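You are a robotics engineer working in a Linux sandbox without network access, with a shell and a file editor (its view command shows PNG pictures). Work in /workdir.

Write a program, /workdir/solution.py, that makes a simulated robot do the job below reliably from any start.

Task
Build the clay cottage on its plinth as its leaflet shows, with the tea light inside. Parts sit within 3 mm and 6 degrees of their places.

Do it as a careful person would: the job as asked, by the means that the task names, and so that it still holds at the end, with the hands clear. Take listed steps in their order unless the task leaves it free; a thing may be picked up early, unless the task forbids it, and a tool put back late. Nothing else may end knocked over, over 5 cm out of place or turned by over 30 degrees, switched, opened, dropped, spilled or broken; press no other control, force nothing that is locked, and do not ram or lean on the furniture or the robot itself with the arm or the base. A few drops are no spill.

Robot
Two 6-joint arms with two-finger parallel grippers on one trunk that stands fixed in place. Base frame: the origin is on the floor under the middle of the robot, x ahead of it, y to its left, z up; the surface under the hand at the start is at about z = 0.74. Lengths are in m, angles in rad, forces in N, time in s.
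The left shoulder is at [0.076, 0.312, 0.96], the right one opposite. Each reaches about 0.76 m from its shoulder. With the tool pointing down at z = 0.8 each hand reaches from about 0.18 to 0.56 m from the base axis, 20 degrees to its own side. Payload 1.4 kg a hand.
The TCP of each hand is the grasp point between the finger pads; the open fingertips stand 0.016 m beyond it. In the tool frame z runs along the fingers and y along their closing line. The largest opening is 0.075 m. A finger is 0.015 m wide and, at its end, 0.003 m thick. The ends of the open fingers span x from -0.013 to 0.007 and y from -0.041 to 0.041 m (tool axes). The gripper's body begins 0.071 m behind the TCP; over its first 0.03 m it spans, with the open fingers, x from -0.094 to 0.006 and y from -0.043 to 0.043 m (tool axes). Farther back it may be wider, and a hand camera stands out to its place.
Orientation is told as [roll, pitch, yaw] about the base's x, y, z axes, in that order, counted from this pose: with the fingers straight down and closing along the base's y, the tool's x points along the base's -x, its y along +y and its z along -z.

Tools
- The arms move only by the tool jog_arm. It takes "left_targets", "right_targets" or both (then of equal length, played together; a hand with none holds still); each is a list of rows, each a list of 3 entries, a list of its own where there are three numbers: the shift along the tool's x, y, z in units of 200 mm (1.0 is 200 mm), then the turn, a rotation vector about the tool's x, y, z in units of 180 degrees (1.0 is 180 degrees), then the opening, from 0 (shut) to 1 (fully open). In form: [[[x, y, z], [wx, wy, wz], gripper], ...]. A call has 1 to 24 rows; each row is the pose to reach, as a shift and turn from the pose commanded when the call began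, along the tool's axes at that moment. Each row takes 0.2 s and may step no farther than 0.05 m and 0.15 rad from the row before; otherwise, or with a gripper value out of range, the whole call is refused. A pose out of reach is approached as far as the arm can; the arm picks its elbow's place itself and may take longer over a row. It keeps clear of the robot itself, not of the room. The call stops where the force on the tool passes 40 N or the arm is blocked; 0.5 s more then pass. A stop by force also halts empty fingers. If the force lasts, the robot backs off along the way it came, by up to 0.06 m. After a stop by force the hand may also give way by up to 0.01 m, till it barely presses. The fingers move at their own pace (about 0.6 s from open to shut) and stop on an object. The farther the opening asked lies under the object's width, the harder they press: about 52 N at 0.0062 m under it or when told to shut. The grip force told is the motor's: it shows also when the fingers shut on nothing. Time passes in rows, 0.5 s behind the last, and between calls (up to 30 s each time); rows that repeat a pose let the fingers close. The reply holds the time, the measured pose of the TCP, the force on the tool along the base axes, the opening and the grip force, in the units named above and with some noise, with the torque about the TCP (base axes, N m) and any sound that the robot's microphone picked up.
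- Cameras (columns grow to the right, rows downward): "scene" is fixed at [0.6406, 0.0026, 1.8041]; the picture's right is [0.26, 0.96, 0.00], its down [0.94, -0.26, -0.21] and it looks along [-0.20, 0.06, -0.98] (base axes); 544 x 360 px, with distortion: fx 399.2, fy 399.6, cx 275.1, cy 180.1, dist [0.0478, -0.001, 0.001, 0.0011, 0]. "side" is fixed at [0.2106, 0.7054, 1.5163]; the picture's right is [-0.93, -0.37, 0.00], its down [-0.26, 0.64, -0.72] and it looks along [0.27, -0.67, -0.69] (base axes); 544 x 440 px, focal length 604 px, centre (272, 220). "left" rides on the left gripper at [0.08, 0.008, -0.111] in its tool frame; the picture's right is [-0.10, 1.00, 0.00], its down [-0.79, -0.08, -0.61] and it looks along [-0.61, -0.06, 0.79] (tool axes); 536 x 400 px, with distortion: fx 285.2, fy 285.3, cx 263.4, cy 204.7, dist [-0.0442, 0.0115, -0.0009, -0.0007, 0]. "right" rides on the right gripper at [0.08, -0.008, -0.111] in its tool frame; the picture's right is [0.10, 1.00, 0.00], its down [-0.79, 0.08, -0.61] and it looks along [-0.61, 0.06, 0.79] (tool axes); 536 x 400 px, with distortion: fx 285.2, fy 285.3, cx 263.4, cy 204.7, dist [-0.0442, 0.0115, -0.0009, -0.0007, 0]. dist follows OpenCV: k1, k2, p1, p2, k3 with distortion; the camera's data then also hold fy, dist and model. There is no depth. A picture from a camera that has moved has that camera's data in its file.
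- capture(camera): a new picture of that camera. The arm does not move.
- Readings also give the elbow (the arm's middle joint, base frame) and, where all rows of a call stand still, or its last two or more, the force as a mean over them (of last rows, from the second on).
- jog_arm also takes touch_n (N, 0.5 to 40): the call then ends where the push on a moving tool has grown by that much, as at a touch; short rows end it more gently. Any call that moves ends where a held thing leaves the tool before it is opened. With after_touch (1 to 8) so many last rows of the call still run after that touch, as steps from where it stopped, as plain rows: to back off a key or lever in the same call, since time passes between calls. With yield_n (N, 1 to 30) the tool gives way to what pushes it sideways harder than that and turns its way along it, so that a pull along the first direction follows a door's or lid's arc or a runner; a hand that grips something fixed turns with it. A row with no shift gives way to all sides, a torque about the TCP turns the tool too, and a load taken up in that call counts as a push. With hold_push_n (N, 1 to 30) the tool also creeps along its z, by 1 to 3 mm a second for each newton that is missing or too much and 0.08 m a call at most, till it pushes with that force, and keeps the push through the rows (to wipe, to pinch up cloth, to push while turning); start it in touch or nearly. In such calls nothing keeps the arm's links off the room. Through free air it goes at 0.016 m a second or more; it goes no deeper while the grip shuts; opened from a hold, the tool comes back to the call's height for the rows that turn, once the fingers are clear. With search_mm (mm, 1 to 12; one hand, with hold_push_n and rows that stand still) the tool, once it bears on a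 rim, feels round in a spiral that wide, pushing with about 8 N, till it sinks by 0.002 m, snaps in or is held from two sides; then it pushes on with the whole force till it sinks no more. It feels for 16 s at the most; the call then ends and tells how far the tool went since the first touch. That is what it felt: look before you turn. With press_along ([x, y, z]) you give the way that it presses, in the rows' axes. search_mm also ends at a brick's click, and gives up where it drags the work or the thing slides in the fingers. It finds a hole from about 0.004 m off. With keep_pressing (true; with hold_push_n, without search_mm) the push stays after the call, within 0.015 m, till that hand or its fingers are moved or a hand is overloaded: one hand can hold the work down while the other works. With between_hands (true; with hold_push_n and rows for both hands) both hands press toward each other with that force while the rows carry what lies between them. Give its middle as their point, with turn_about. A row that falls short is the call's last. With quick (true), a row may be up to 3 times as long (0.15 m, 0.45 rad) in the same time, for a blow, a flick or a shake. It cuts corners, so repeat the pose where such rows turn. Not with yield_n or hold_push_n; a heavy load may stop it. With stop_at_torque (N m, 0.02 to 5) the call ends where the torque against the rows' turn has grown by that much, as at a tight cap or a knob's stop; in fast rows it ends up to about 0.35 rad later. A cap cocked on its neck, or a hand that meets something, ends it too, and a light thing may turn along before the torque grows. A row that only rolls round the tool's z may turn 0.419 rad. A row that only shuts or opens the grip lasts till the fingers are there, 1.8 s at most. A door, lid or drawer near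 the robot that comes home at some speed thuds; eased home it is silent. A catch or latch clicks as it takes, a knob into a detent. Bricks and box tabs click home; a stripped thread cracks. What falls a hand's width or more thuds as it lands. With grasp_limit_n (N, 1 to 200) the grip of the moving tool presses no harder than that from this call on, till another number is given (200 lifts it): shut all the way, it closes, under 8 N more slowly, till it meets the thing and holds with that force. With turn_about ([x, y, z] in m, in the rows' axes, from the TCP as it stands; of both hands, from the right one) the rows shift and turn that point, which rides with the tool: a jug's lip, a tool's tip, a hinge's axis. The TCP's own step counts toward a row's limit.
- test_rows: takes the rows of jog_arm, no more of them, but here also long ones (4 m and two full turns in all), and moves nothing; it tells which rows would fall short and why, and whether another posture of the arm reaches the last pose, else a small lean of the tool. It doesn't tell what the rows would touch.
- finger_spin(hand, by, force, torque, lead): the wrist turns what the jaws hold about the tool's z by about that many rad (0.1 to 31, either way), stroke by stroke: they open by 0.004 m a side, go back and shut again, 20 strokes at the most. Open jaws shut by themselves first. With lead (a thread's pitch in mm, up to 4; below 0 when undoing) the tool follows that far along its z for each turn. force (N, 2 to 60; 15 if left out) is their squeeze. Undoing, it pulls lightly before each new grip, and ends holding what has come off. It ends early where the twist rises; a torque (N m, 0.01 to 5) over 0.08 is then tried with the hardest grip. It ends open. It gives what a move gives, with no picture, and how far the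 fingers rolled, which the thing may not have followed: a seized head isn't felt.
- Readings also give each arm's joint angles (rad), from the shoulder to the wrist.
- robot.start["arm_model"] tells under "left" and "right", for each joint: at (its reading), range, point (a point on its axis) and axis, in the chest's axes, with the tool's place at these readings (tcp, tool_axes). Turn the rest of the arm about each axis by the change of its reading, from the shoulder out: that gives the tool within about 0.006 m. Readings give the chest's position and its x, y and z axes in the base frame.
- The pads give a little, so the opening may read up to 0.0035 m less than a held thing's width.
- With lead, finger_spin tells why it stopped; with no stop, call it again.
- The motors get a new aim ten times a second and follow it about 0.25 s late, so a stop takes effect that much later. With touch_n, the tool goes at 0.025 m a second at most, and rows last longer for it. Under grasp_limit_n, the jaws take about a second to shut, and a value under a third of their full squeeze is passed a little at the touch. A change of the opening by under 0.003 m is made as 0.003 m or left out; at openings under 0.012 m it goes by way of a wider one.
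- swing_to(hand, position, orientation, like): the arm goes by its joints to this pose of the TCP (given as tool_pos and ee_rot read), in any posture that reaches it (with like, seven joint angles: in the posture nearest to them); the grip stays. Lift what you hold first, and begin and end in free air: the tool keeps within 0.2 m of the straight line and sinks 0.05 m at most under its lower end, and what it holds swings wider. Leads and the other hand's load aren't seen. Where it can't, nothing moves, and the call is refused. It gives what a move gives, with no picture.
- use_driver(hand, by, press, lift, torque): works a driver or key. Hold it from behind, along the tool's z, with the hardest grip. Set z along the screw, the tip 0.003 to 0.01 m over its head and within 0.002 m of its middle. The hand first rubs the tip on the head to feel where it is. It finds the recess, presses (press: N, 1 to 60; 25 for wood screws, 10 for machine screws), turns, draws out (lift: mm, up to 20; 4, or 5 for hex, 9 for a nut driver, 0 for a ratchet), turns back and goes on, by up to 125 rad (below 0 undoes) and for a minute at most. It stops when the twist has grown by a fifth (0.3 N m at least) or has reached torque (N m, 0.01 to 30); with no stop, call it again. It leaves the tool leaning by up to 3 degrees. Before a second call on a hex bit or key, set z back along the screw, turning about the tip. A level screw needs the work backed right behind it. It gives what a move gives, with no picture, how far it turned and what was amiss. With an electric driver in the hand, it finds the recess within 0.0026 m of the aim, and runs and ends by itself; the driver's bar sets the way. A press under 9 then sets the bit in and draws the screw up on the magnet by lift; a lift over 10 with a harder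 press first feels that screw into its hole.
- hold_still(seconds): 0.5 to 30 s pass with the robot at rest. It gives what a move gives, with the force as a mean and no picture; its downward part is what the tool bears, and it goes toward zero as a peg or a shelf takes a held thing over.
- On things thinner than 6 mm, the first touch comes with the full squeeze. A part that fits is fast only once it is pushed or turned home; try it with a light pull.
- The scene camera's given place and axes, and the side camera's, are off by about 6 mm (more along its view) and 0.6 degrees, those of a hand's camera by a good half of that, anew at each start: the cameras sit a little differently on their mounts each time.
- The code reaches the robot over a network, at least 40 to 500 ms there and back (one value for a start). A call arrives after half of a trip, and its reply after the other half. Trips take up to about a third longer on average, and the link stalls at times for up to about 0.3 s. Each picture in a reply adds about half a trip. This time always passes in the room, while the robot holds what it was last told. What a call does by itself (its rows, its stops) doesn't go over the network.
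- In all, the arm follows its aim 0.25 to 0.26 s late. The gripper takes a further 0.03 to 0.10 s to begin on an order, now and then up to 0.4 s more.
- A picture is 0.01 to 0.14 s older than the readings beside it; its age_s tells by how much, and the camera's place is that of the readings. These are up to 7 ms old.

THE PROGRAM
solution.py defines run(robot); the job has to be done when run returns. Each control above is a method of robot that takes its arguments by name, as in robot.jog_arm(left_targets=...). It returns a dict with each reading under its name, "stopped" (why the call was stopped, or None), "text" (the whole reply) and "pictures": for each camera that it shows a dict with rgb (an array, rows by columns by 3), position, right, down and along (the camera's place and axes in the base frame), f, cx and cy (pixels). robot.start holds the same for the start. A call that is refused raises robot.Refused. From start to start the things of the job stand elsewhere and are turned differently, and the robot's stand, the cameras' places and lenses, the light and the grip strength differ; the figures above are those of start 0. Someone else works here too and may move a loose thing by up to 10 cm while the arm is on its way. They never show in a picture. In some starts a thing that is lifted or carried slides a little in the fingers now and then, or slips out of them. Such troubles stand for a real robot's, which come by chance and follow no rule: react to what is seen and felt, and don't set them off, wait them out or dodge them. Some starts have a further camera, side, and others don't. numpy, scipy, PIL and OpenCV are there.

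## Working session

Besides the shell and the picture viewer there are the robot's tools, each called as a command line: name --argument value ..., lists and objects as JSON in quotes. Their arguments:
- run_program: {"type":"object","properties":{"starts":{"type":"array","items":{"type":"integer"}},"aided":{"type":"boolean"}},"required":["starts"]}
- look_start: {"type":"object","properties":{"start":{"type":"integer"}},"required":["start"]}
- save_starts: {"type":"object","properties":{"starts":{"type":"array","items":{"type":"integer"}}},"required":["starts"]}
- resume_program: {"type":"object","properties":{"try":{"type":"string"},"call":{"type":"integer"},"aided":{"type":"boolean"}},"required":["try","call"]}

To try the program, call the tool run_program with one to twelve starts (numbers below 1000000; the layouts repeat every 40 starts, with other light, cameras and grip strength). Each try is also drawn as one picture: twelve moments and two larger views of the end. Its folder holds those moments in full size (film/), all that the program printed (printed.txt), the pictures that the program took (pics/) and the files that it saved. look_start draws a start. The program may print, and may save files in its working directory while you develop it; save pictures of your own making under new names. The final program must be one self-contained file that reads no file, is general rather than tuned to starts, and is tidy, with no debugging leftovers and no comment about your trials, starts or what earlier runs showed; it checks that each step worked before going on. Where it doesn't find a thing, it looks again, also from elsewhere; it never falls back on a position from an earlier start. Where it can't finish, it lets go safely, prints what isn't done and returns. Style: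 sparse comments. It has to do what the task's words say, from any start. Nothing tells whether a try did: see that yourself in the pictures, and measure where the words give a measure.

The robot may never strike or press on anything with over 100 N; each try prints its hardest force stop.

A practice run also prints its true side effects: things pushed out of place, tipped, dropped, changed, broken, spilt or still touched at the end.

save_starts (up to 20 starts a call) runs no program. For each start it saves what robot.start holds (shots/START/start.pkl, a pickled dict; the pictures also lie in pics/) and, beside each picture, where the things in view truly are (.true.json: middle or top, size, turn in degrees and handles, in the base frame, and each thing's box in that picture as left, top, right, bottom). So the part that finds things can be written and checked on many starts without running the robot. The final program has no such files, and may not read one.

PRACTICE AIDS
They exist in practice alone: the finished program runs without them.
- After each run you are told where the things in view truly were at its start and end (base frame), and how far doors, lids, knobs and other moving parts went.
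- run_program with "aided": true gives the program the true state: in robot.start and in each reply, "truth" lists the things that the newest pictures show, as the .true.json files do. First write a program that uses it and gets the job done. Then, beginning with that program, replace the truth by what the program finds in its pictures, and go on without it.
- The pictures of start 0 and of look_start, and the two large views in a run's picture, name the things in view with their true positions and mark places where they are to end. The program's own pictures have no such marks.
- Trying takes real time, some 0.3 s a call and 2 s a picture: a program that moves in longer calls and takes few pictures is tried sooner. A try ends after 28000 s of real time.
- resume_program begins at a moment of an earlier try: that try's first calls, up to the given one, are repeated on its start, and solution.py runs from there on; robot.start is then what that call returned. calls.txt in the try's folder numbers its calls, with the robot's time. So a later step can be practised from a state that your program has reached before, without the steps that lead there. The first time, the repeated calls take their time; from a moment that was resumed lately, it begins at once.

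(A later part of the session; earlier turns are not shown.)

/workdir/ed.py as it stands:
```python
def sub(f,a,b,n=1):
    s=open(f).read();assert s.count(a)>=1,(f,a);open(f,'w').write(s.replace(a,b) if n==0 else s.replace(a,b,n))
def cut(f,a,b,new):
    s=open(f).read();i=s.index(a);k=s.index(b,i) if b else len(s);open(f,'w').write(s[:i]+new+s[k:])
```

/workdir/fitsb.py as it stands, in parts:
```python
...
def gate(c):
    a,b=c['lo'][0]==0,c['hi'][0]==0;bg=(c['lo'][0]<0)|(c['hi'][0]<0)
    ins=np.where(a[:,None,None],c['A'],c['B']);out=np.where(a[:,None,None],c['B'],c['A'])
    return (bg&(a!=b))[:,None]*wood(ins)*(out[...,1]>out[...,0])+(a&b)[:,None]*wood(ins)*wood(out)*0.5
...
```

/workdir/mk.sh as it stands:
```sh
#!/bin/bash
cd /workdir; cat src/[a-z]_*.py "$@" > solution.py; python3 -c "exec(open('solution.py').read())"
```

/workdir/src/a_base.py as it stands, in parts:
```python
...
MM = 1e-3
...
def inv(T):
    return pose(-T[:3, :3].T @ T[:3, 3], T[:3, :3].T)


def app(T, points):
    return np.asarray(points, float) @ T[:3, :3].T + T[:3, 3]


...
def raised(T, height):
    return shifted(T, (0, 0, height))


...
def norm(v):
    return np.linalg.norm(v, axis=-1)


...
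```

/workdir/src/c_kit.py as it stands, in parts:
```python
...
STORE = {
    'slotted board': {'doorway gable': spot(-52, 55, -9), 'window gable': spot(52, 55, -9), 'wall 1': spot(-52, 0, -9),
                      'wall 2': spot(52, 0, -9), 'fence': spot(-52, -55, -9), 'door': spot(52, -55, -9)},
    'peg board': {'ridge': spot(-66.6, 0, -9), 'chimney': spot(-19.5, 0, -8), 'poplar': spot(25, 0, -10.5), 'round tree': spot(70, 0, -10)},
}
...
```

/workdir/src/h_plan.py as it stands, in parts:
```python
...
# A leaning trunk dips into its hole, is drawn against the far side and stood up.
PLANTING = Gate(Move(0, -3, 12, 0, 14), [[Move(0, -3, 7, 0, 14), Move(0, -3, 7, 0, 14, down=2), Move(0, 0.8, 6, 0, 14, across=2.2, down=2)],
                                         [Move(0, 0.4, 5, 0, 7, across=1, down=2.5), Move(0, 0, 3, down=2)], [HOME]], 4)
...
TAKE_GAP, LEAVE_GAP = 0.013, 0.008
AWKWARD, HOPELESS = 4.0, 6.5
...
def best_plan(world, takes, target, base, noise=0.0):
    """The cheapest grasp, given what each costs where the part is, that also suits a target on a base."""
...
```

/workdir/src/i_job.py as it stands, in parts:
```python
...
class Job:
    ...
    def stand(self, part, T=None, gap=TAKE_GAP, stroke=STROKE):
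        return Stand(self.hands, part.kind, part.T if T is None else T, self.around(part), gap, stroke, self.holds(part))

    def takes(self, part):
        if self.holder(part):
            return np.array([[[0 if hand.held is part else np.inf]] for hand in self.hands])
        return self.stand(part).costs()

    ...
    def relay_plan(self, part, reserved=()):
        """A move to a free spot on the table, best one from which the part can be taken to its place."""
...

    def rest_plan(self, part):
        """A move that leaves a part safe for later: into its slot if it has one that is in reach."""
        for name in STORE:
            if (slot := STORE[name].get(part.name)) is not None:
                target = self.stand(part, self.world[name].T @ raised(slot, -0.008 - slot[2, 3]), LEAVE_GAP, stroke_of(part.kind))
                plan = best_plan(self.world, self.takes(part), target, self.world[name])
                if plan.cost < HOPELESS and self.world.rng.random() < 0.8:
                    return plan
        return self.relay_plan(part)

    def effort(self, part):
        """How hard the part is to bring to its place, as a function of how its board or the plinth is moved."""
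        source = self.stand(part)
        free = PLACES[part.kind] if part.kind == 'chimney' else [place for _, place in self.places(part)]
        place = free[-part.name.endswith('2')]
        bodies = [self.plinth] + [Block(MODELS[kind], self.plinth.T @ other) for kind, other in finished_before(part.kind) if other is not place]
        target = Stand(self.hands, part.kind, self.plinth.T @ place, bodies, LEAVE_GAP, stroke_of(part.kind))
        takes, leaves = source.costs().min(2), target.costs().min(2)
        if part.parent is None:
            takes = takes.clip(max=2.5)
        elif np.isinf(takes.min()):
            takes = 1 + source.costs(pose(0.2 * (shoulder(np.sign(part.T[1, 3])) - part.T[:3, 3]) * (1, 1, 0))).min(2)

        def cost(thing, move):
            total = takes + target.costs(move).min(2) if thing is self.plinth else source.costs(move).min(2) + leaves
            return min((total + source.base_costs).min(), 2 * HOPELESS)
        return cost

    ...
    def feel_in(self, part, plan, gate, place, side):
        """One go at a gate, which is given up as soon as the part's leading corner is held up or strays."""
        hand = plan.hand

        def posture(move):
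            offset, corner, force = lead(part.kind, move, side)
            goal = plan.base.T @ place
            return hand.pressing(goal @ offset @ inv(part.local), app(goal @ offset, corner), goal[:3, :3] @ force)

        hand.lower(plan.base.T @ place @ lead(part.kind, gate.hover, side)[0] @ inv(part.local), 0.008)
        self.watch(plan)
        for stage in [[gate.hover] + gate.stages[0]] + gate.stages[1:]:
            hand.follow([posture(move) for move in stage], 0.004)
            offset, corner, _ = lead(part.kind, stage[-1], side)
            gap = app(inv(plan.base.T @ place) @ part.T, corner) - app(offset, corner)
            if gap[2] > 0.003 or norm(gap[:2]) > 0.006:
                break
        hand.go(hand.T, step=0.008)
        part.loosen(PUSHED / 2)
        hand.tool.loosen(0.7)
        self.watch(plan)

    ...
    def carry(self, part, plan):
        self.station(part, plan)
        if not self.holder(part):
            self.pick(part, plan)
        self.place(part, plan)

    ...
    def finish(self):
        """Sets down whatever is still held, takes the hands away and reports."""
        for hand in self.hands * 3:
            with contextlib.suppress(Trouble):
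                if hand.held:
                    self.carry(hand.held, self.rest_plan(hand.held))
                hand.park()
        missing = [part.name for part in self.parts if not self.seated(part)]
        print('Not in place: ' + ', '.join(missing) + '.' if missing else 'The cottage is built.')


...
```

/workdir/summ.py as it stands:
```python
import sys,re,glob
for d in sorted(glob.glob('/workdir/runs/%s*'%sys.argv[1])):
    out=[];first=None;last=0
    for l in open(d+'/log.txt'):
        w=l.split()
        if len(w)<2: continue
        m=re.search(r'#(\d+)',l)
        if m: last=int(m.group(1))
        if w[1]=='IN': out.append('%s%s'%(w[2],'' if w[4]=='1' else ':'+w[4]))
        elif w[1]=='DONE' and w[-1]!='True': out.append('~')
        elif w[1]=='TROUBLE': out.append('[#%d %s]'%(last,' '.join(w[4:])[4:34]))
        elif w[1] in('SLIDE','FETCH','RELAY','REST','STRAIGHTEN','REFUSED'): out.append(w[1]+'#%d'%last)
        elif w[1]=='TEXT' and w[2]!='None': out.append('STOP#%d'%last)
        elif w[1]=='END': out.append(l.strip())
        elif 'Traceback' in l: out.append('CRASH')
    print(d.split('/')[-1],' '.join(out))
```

run_program --starts '[13,16,18,20]' --aided true

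```text
start 13: the program ran to its end; ended at 1353 s after 613 calls; force stops 0; side effects: none; picture: runs/024_start13/film.png
truly, at the start (base frame, m): cottage plinth middle [0.556, -0.026, 0.747], turned -175.0 degrees; doorway gable middle [0.542, 0.233, 0.789], turned -103.0 degrees; window gable middle [0.518, 0.131, 0.789], turned -103.0 degrees; side wall middle [0.488, 0.245, 0.773], turned -103.0 degrees; side wall middle [0.465, 0.144, 0.773], turned -103.0 degrees; clay door middle [0.411, 0.156, 0.768], turned -103.0 degrees; clay fence middle [0.434, 0.257, 0.763], turned -103.0 degrees; roof half middle [0.385, -0.038, 0.752], turned -31.0 degrees; roof half middle [0.61, -0.287, 0.752], turned -14.0 degrees; roof ridge middle [0.448, -0.176, 0.756], turned -112.0 degrees; chimney middle [0.431, -0.219, 0.763], turned -112.0 degrees; poplar tree middle [0.414, -0.261, 0.78], turned -112.0 degrees; round tree middle [0.397, -0.303, 0.766], turned -112.0 degrees; battery tea light middle [0.341, 0.124, 0.758], turned 175.0 degrees; peg board middle [0.423, -0.238, 0.747], turned -112.0 degrees; slotted board middle [0.476, 0.194, 0.747], turned -103.0 degrees
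truly, at the end (base frame, m): cottage plinth middle [0.428, -0.032, 0.747], turned 159.0 degrees; doorway gable middle [0.532, 0.233, 0.789], turned -107.0 degrees; window gable middle [0.501, 0.132, 0.789], turned 73.0 degrees; side wall middle [0.479, 0.248, 0.773], turned -107.0 degrees; side wall middle [0.449, 0.149, 0.773], turned -107.0 degrees; clay door middle [0.304, 0.059, 0.762], turned -78.0 degrees; clay fence middle [0.426, 0.264, 0.763], turned -107.0 degrees; roof half middle [0.349, 0.283, 0.752], turned 22.0 degrees; roof half middle [0.61, -0.287, 0.752], turned -14.0 degrees; roof ridge middle [0.445, -0.177, 0.756], turned -113.0 degrees; chimney middle [0.427, -0.219, 0.763], turned -113.0 degrees; poplar tree middle [0.409, -0.262, 0.78], turned -112.0 degrees; round tree middle [0.391, -0.303, 0.766], turned -113.0 degrees; battery tea light middle [0.341, 0.124, 0.758], turned 175.0 degrees; slotted board middle [0.464, 0.199, 0.747], turned -107.0 degrees; peg board middle [0.419, -0.238, 0.747], turned -113.0 degrees

start 16: the program ran to its end; ended at 975 s after 468 calls; force stops 0; side effects: none; picture: runs/024_start16/film.png
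truly, at the start (base frame, m): cottage plinth middle [0.426, 0.066, 0.747], turned -103.0 degrees; doorway gable middle [0.558, 0.378, 0.789], turned -92.0 degrees; window gable middle [0.553, 0.273, 0.789], turned -92.0 degrees; side wall middle [0.503, 0.38, 0.773], turned -92.0 degrees; side wall middle [0.498, 0.276, 0.773], turned -92.0 degrees; clay door middle [0.443, 0.278, 0.768], turned -92.0 degrees; clay fence middle [0.448, 0.382, 0.763], turned -92.0 degrees; roof half middle [0.579, -0.039, 0.752], turned 162.0 degrees; roof half middle [0.511, -0.242, 0.752], turned -111.0 degrees; roof ridge middle [0.353, -0.125, 0.756], turned -81.0 degrees; chimney middle [0.36, -0.171, 0.763], turned -81.0 degrees; poplar tree middle [0.367, -0.216, 0.78], turned -81.0 degrees; round tree middle [0.374, -0.26, 0.766], turned -81.0 degrees; battery tea light middle [0.561, 0.128, 0.758], turned -36.0 degrees; peg board middle [0.363, -0.191, 0.747], turned -81.0 degrees; slotted board middle [0.501, 0.328, 0.747], turned -92.0 degrees
truly, at the end (base frame, m): cottage plinth middle [0.426, 0.066, 0.747], turned -103.0 degrees; doorway gable middle [0.558, 0.378, 0.789], turned -92.0 degrees; window gable middle [0.28, 0.055, 0.783], turned -82.0 degrees; side wall middle [0.503, 0.38, 0.773], turned -92.0 degrees; side wall middle [0.498, 0.276, 0.773], turned -92.0 degrees; clay door middle [0.443, 0.279, 0.768], turned 89.0 degrees; clay fence middle [0.448, 0.382, 0.763], turned -92.0 degrees; roof half middle [0.579, -0.039, 0.752], turned 162.0 degrees; roof half middle [0.511, -0.242, 0.752], turned -111.0 degrees; roof ridge middle [0.354, -0.127, 0.756], turned -82.0 degrees; chimney middle [0.36, -0.173, 0.763], turned -82.0 degrees; poplar tree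 middle [0.36, 0.213, 0.776], turned -162.0 degrees; round tree middle [0.373, -0.263, 0.766], turned -80.0 degrees; battery tea light middle [0.561, 0.128, 0.758], turned -36.0 degrees; peg board middle [0.363, -0.193, 0.747], turned -82.0 degrees; clock movement middle [0.392, -0.461, 0.774], turned -98.0 degrees

start 18: the program ran to its end; ended at 835 s after 478 calls; force stops 0; side effects: none; picture: runs/024_start18/film.png
truly, at the start (base frame, m): cottage plinth middle [0.516, -0.038, 0.747], turned -87.0 degrees; doorway gable middle [0.628, 0.255, 0.789], turned -98.0 degrees; window gable middle [0.614, 0.151, 0.789], turned -98.0 degrees; side wall middle [0.574, 0.262, 0.773], turned -98.0 degrees; side wall middle [0.56, 0.159, 0.773], turned -98.0 degrees; clay door middle [0.505, 0.166, 0.768], turned -98.0 degrees; clay fence middle [0.519, 0.27, 0.763], turned -98.0 degrees; roof half middle [0.33, -0.021, 0.752], turned 16.0 degrees; roof half middle [0.65, -0.226, 0.752], turned 84.0 degrees; roof ridge middle [0.38, -0.226, 0.756], turned -100.0 degrees; chimney middle [0.372, -0.273, 0.763], turned -100.0 degrees; poplar tree middle [0.364, -0.317, 0.78], turned -100.0 degrees; round tree middle [0.357, -0.361, 0.766], turned -100.0 degrees; battery tea light middle [0.306, 0.116, 0.758], turned 72.0 degrees; peg board middle [0.368, -0.292, 0.747], turned -100.0 degrees; slotted board middle [0.567, 0.211, 0.747], turned -98.0 degrees
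truly, at the end (base frame, m): cottage plinth middle [0.403, -0.023, 0.747], turned -68.0 degrees; doorway gable middle [0.627, 0.255, 0.789], turned -98.0 degrees; window gable middle [0.613, 0.151, 0.789], turned -98.0 degrees; side wall middle [0.573, 0.262, 0.773], turned -98.0 degrees; side wall middle [0.558, 0.159, 0.773], turned -98.0 degrees; clay door middle [0.503, 0.168, 0.768], turned 83.0 degrees; clay fence middle [0.518, 0.27, 0.763], turned -98.0 degrees; roof half middle [0.304, 0.216, 0.752], turned -114.0 degrees; roof half middle [0.65, -0.226, 0.752], turned 84.0 degrees; roof ridge middle [0.379, -0.227, 0.756], turned -100.0 degrees; chimney middle [0.371, -0.273, 0.763], turned -100.0 degrees; poplar tree middle [0.362, -0.316, 0.78], turned -99.0 degrees; round tree middle [0.355, -0.361, 0.766], turned -101.0 degrees; battery tea light middle [0.306, 0.116, 0.758], turned 72.0 degrees; slotted board middle [0.565, 0.211, 0.747], turned -98.0 degrees; peg board middle [0.367, -0.292, 0.747], turned -100.0 degrees

start 20: the program ran to its end; ended at 989 s after 517 calls; force stops 0; side effects: none; picture: runs/024_start20/film.png
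truly, at the start (base frame, m): cottage plinth middle [0.454, -0.076, 0.747], turned -25.0 degrees; doorway gable middle [0.527, 0.23, 0.789], turned -91.0 degrees; window gable middle [0.526, 0.126, 0.789], turned -91.0 degrees; side wall middle [0.472, 0.23, 0.773], turned -91.0 degrees; side wall middle [0.471, 0.126, 0.773], turned -91.0 degrees; clay door middle [0.416, 0.127, 0.768], turned -91.0 degrees; clay fence middle [0.417, 0.231, 0.763], turned -91.0 degrees; roof half middle [0.58, -0.242, 0.752], turned -111.0 degrees; roof half middle [0.618, -0.336, 0.752], turned 71.0 degrees; roof ridge middle [0.445, -0.267, 0.756], turned -88.0 degrees; chimney middle [0.447, -0.314, 0.763], turned -88.0 degrees; poplar tree middle [0.448, -0.359, 0.78], turned -88.0 degrees; round tree middle [0.45, -0.404, 0.766], turned -88.0 degrees; battery tea light middle [0.646, 0.08, 0.758], turned -82.0 degrees; clock movement middle [0.392, -0.611, 0.774], turned -98.0 degrees; peg board middle [0.447, -0.334, 0.747], turned -88.0 degrees
truly, at the end (base frame, m): cottage plinth middle [0.375, -0.045, 0.747], turned -64.0 degrees; doorway gable middle [0.523, 0.229, 0.789], turned -93.0 degrees; window gable middle [0.518, 0.123, 0.789], turned -92.0 degrees; side wall middle [0.469, 0.231, 0.773], turned -93.0 degrees; side wall middle [0.464, 0.127, 0.773], turned -93.0 degrees; clay door middle [0.409, 0.129, 0.768], turned -93.0 degrees; clay fence middle [0.414, 0.234, 0.763], turned -93.0 degrees; roof half middle [0.58, -0.242, 0.752], turned -111.0 degrees; roof half middle [0.618, -0.336, 0.752], turned 71.0 degrees; roof ridge middle [0.444, -0.265, 0.756], turned -91.0 degrees; chimney middle [0.444, -0.313, 0.763], turned -91.0 degrees; poplar tree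 middle [0.444, -0.357, 0.78], turned -93.0 degrees; round tree middle [0.44, -0.405, 0.766], turned -76.0 degrees; battery tea light middle [0.646, 0.08, 0.758], turned -82.0 degrees; slotted board middle [0.466, 0.179, 0.747], turned -93.0 degrees; peg board middle [0.443, -0.332, 0.747], turned -91.0 degrees
```

```bash
cd /workdir; python3 summ.py 024; for r in runs/024_*; do echo $r; grep -E "FEEL (pop|rnd)|EXP|SKIP|TROUBLE" $r/log.txt | cut -c1-220; done
```

```text
024_start13 RELAY#15 r1 ~ SLIDE#35 rnd REST#62 rnd:2 ~ pop REST#101 pop ~ REST#121 rid ~ door REST#158 RELAY#158 door ~ gW REST#193 [#229 slotted board is not where it ] REST#230 gW ~ 1351 END real 1888 cpu 385 ['tea light', 'doorway gable', 'window gable', 'wall 1', 'wall 2', 'fence', 'door', 'roof 1', 'roof 2', 'ridge', 'chimney', 'poplar', 'round tree']
024_start16 rnd REST#32 rnd:5 ~ pop REST#86 RELAY#86 pop ~ REST#104 rid ~ door REST#136 door ~ gW:2 REST#172 RELAY#172 gW ~ 973 END real 1371 cpu 235 ['tea light', 'doorway gable', 'window gable', 'wall 1', 'wall 2', 'fence', 'door', 'roof 1', 'roof 2', 'ridge', 'chimney', 'poplar', 'round tree']
024_start18 RELAY#15 r1 ~ SLIDE#33 rnd REST#59 rnd:2 ~ pop REST#98 pop ~ REST#116 rid:3 ~ door REST#161 door ~ 835 END real 1212 cpu 202 ['tea light', 'doorway gable', 'window gable', 'wall 1', 'wall 2', 'fence', 'door', 'roof 1', 'roof 2', 'ridge', 'chimney', 'poplar', 'round tree']
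024_start20 SLIDE#15 rnd REST#41 rnd:3 ~ pop REST#82 pop ~ REST#100 rid ~ door REST#132 door ~ gW REST#168 gW:6 ~ 987 END real 1473 cpu 254 ['tea light', 'doorway gable', 'window gable', 'wall 1', 'wall 2', 'fence', 'door', 'roof 1', 'roof 2', 'ridge', 'chimney', 'poplar', 'round tree']
runs/024_start13
 448   FEEL rnd 20/-1 (1.7 -3.1 12.7 t0.0 l13.9) (1.3 2.3 4.6 t-0.0 l13.2) (0.4 -0.3 0.6 t-0.1 l0.5) (1.1 -0.6 -2.0 t-0.2 l0.0) seen (0.7 -0.1 -1.1 t-0.2 l0.1) pl 0.2
 540   FEEL rnd 20/-1 (0.4 -2.9 13.2 t0.3 l13.8) (1.0 7.2 2.9 t-0.1 l12.9) seen (0.2 -0.4 3.5 t1.4 l13.8) pl 0.1
 558   FEEL rnd 20/1 (1.0 4.7 11.2 t-0.0 l12.9) (0.2 6.5 3.8 t0.1 l12.9) (-0.2 -0.0 0.9 t0.2 l-0.1) (0.2 -1.0 -3.8 t-0.1 l0.1) seen (-0.3 -0.5 -3.4 t0.4 l-0.1) pl 0.1
 636   FEEL pop 180/-1 (0.5 -0.6 12.2 t-0.2 l13.7) (-0.1 0.9 4.6 t-0.2 l13.9) (-0.8 -0.3 1.0 t-0.0 l0.3) (-0.6 0.1 0.5 t0.2 l-0.0) seen (-0.9 0.8 1.2 t0.1 l0.2) pl 0.2
 737   FEEL pop 180/1 (0.3 -3.4 13.0 t-0.4 l13.8) (-0.4 3.3 4.7 t-0.2 l13.5) (-1.6 2.4 -0.6 t-0.1 l-0.4) (-0.8 2.4 -1.9 t-0.1 l-0.5) seen (-1.5 -0.4 -1.4 t-0.1 l-0.3) pl 0.1
1276 TROUBLE in insert the slotted board is not where it was
1276 EXP trouble the slotted board is not where it was
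runs/024_start16
 194   FEEL rnd 0/1 (-0.1 -4.6 11.6 t0.1 l13.9) (-0.9 3.9 4.0 t0.0 l13.5) (0.1 2.3 -0.0 t-0.4 l-0.4) (0.6 2.3 -0.8 t-0.3 l-0.5) seen (-1.0 0.7 0.4 t0.7 l-0.2) pl 0.3
 296   FEEL rnd 0/-1 (-1.8 -3.8 11.7 t0.3 l13.8) (1.8 6.7 3.9 t-0.1 l13.0) seen (0.6 2.0 3.6 t0.2 l13.5) pl 0.4
 310   FEEL rnd 0/1 (0.7 3.1 11.4 t-0.2 l12.8) (0.2 8.3 2.3 t-0.3 l12.7) seen (0.6 5.5 3.2 t-0.9 l13.2) pl 0.0
 325   FEEL rnd 0/-1 (-1.6 4.5 12.0 t0.5 l13.4) (1.5 6.4 4.0 t-0.1 l13.1) seen (1.0 1.3 4.3 t-0.4 l13.8) pl 0.4
 341   FEEL rnd 0/1 (-0.7 -2.9 12.4 t-0.3 l13.7) (-1.3 2.8 6.0 t0.2 l13.8) (-0.3 3.4 7.0 t-0.1 l-0.4) seen (-1.2 -0.3 6.5 t-0.3 l0.2) pl 0.2
 357   FEEL rnd 0/-1 (-1.8 -0.6 12.3 t0.8 l13.4) (0.8 6.3 3.8 t-0.2 l13.0) (1.5 4.5 -1.5 t-0.2 l-0.7) (0.7 6.2 -5.4 t-0.1 l-1.3) seen (0.9 1.8 -4.5 t-0.2 l-0.9) pl 0.1
 465   FEEL pop 20/-1 (1.7 -3.9 11.8 t0.1 l13.8) (-1.2 1.9 5.5 t0.1 l13.4) (-2.9 -0.4 -0.5 t0.7 l0.2) (-3.0 0.1 -0.9 t0.6 l-0.2) seen (-1.0 0.4 0.7 t1.0 l-0.2) pl 0.1
 543   FEEL pop 140/1 (0.5 -0.9 7.9 t-0.0 l0.0) (0.4 0.5 0.1 t-0.4 l-0.1) seen (0.2 -0.6 0.1 t0.0 l0.1) pl 0.0
runs/024_start18
 378   FEEL rnd 0/1 (-1.8 -0.8 11.6 t0.5 l13.5) (0.6 1.4 4.9 t-0.1 l14.0) (-0.2 2.4 0.4 t0.2 l-0.3) (0.8 2.5 -0.3 t-0.2 l-0.5) seen (-0.5 -0.1 -0.2 t0.6 l-0.5) pl 2.2
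 450   FEEL rnd 0/-1 (0.2 -2.1 13.0 t-0.3 l14.0) (-0.1 6.9 6.6 t-0.0 l13.0) seen (0.5 7.8 7.0 t-0.0 l12.7) pl 0.1
 463   FEEL rnd 0/1 (-0.0 -2.6 12.1 t-0.5 l13.5) (0.4 6.4 3.8 t-0.2 l13.3) (1.0 3.6 1.6 t-0.2 l-0.1) (0.9 3.7 -1.4 t-0.3 l-0.6) seen (2.3 0.8 -1.8 t-0.7 l-0.5) pl 0.1
 526   FEEL pop 180/-1 (0.4 0.8 9.9 t-0.3 l13.3) (-0.1 1.8 3.2 t-0.1 l13.7) (-2.8 -1.2 1.8 t0.6 l0.1) (-1.4 -0.9 2.3 t0.6 l0.2) seen (-0.5 0.2 1.0 t0.5 l-0.1) pl 0.2
 604   FEEL pop 180/1 (0.7 -0.9 12.7 t-0.4 l13.5) (0.0 3.1 6.1 t-0.0 l13.7) (-0.5 1.3 0.7 t0.1 l-0.3) (-0.2 2.5 -2.2 t0.1 l-0.6) seen (-0.0 0.8 -1.8 t-0.2 l-0.2) pl 0.1
 835 SKIP window gable inf
runs/024_start20
 316   FEEL rnd 0/1 (-1.2 -3.4 11.2 t0.1 l13.8) (-0.2 3.2 4.8 t-0.1 l13.4) (-1.5 2.5 -0.1 t0.1 l-0.4) (0.1 2.8 -1.0 t-0.0 l-0.6) seen (-1.2 0.3 1.6 t0.7 l-0.6) pl 0.2
 374   FEEL rnd 0/-1 (-1.0 -3.1 10.2 t-0.1 l13.5) (-0.4 9.3 3.1 t-0.4 l12.5) seen (1.2 1.2 3.3 t-0.4 l13.2) pl 0.1
 387   FEEL rnd 0/1 (1.4 5.6 12.2 t-0.8 l12.7) (2.1 11.0 5.2 t-0.5 l12.1) seen (1.8 11.9 6.2 t-1.2 l12.2) pl 0.2
 400   FEEL rnd 0/-1 (-0.0 -7.0 11.1 t-0.6 l14.2) (1.2 10.2 1.3 t-0.3 l12.3) seen (1.9 0.9 2.4 t-0.0 l12.7) pl 0.5
 468   FEEL pop 180/1 (-0.7 -1.1 10.0 t-0.2 l13.4) (0.3 2.3 4.6 t-0.2 l13.6) (0.2 1.4 0.1 t0.1 l0.0) (0.5 1.3 -0.2 t0.1 l-0.3) seen (-0.7 0.2 1.3 t0.1 l-0.2) pl 0.1
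 543   FEEL pop 180/-1 (1.1 -0.6 13.7 t-0.2 l13.8) (-0.1 5.3 2.3 t-0.2 l13.5) (0.2 3.4 0.8 t0.1 l-0.4) (0.6 2.3 -2.7 t0.0 l-0.5) seen (0.4 -0.3 -1.7 t0.3 l-0.9) pl 0.1
```

```bash
cd /workdir && cat > /tmp/e3.py <<'EOF'
from ed import *
B,E,F,G,H,I=['src/%s.py'%n for n in('b_geo','e_view','f_scene','g_hand','h_plan','i_job')]
sub(I,"""            gap = app(inv(plan.base.T @ place) @ part.T, corner) - app(offset, corner)
            if gap[2] > 0.003 or norm(gap[:2]) > 0.006:
""","""            at = app(inv(plan.base.T @ place) @ part.T, corner)
            gap = at - app(offset, corner)
            if gap[2] > 0.003 or norm(gap[:2]) > 0.006 and at[2] > (gate.through + 1) * MM:
""")
sub(H,"across=2.2, down=2)],","across=1.9, down=2)],")
cut(I,"    def rest_plan(","    def effort(",'''    def rest_plan(self, part):
        """A move that leaves a part safe for later: back in the peg board if it belongs there, else on the table."""
        board, slot = self.world['peg board'], STORE['peg board'].get(part.name)
        if slot is not None:
            target = self.stand(part, board.T @ raised(slot, -0.008 - slot[2, 3]), LEAVE_GAP)
            if (plan := best_plan(self.world, self.takes(part), target, board)).cost < HOPELESS:
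                return plan
        return self.relay_plan(part)

''')
sub(I,"""        for hand in self.hands * 3:
""","""        for planner, hand in itertools.product((self.rest_plan, self.relay_plan, self.relay_plan), self.hands):
""")
sub(I,"self.carry(hand.held, self.rest_plan(hand.held))","self.carry(hand.held, planner(hand.held))")
EOF
python3 /tmp/e3.py && ./mk.sh dev_live.py
```

```text
(no output)
```

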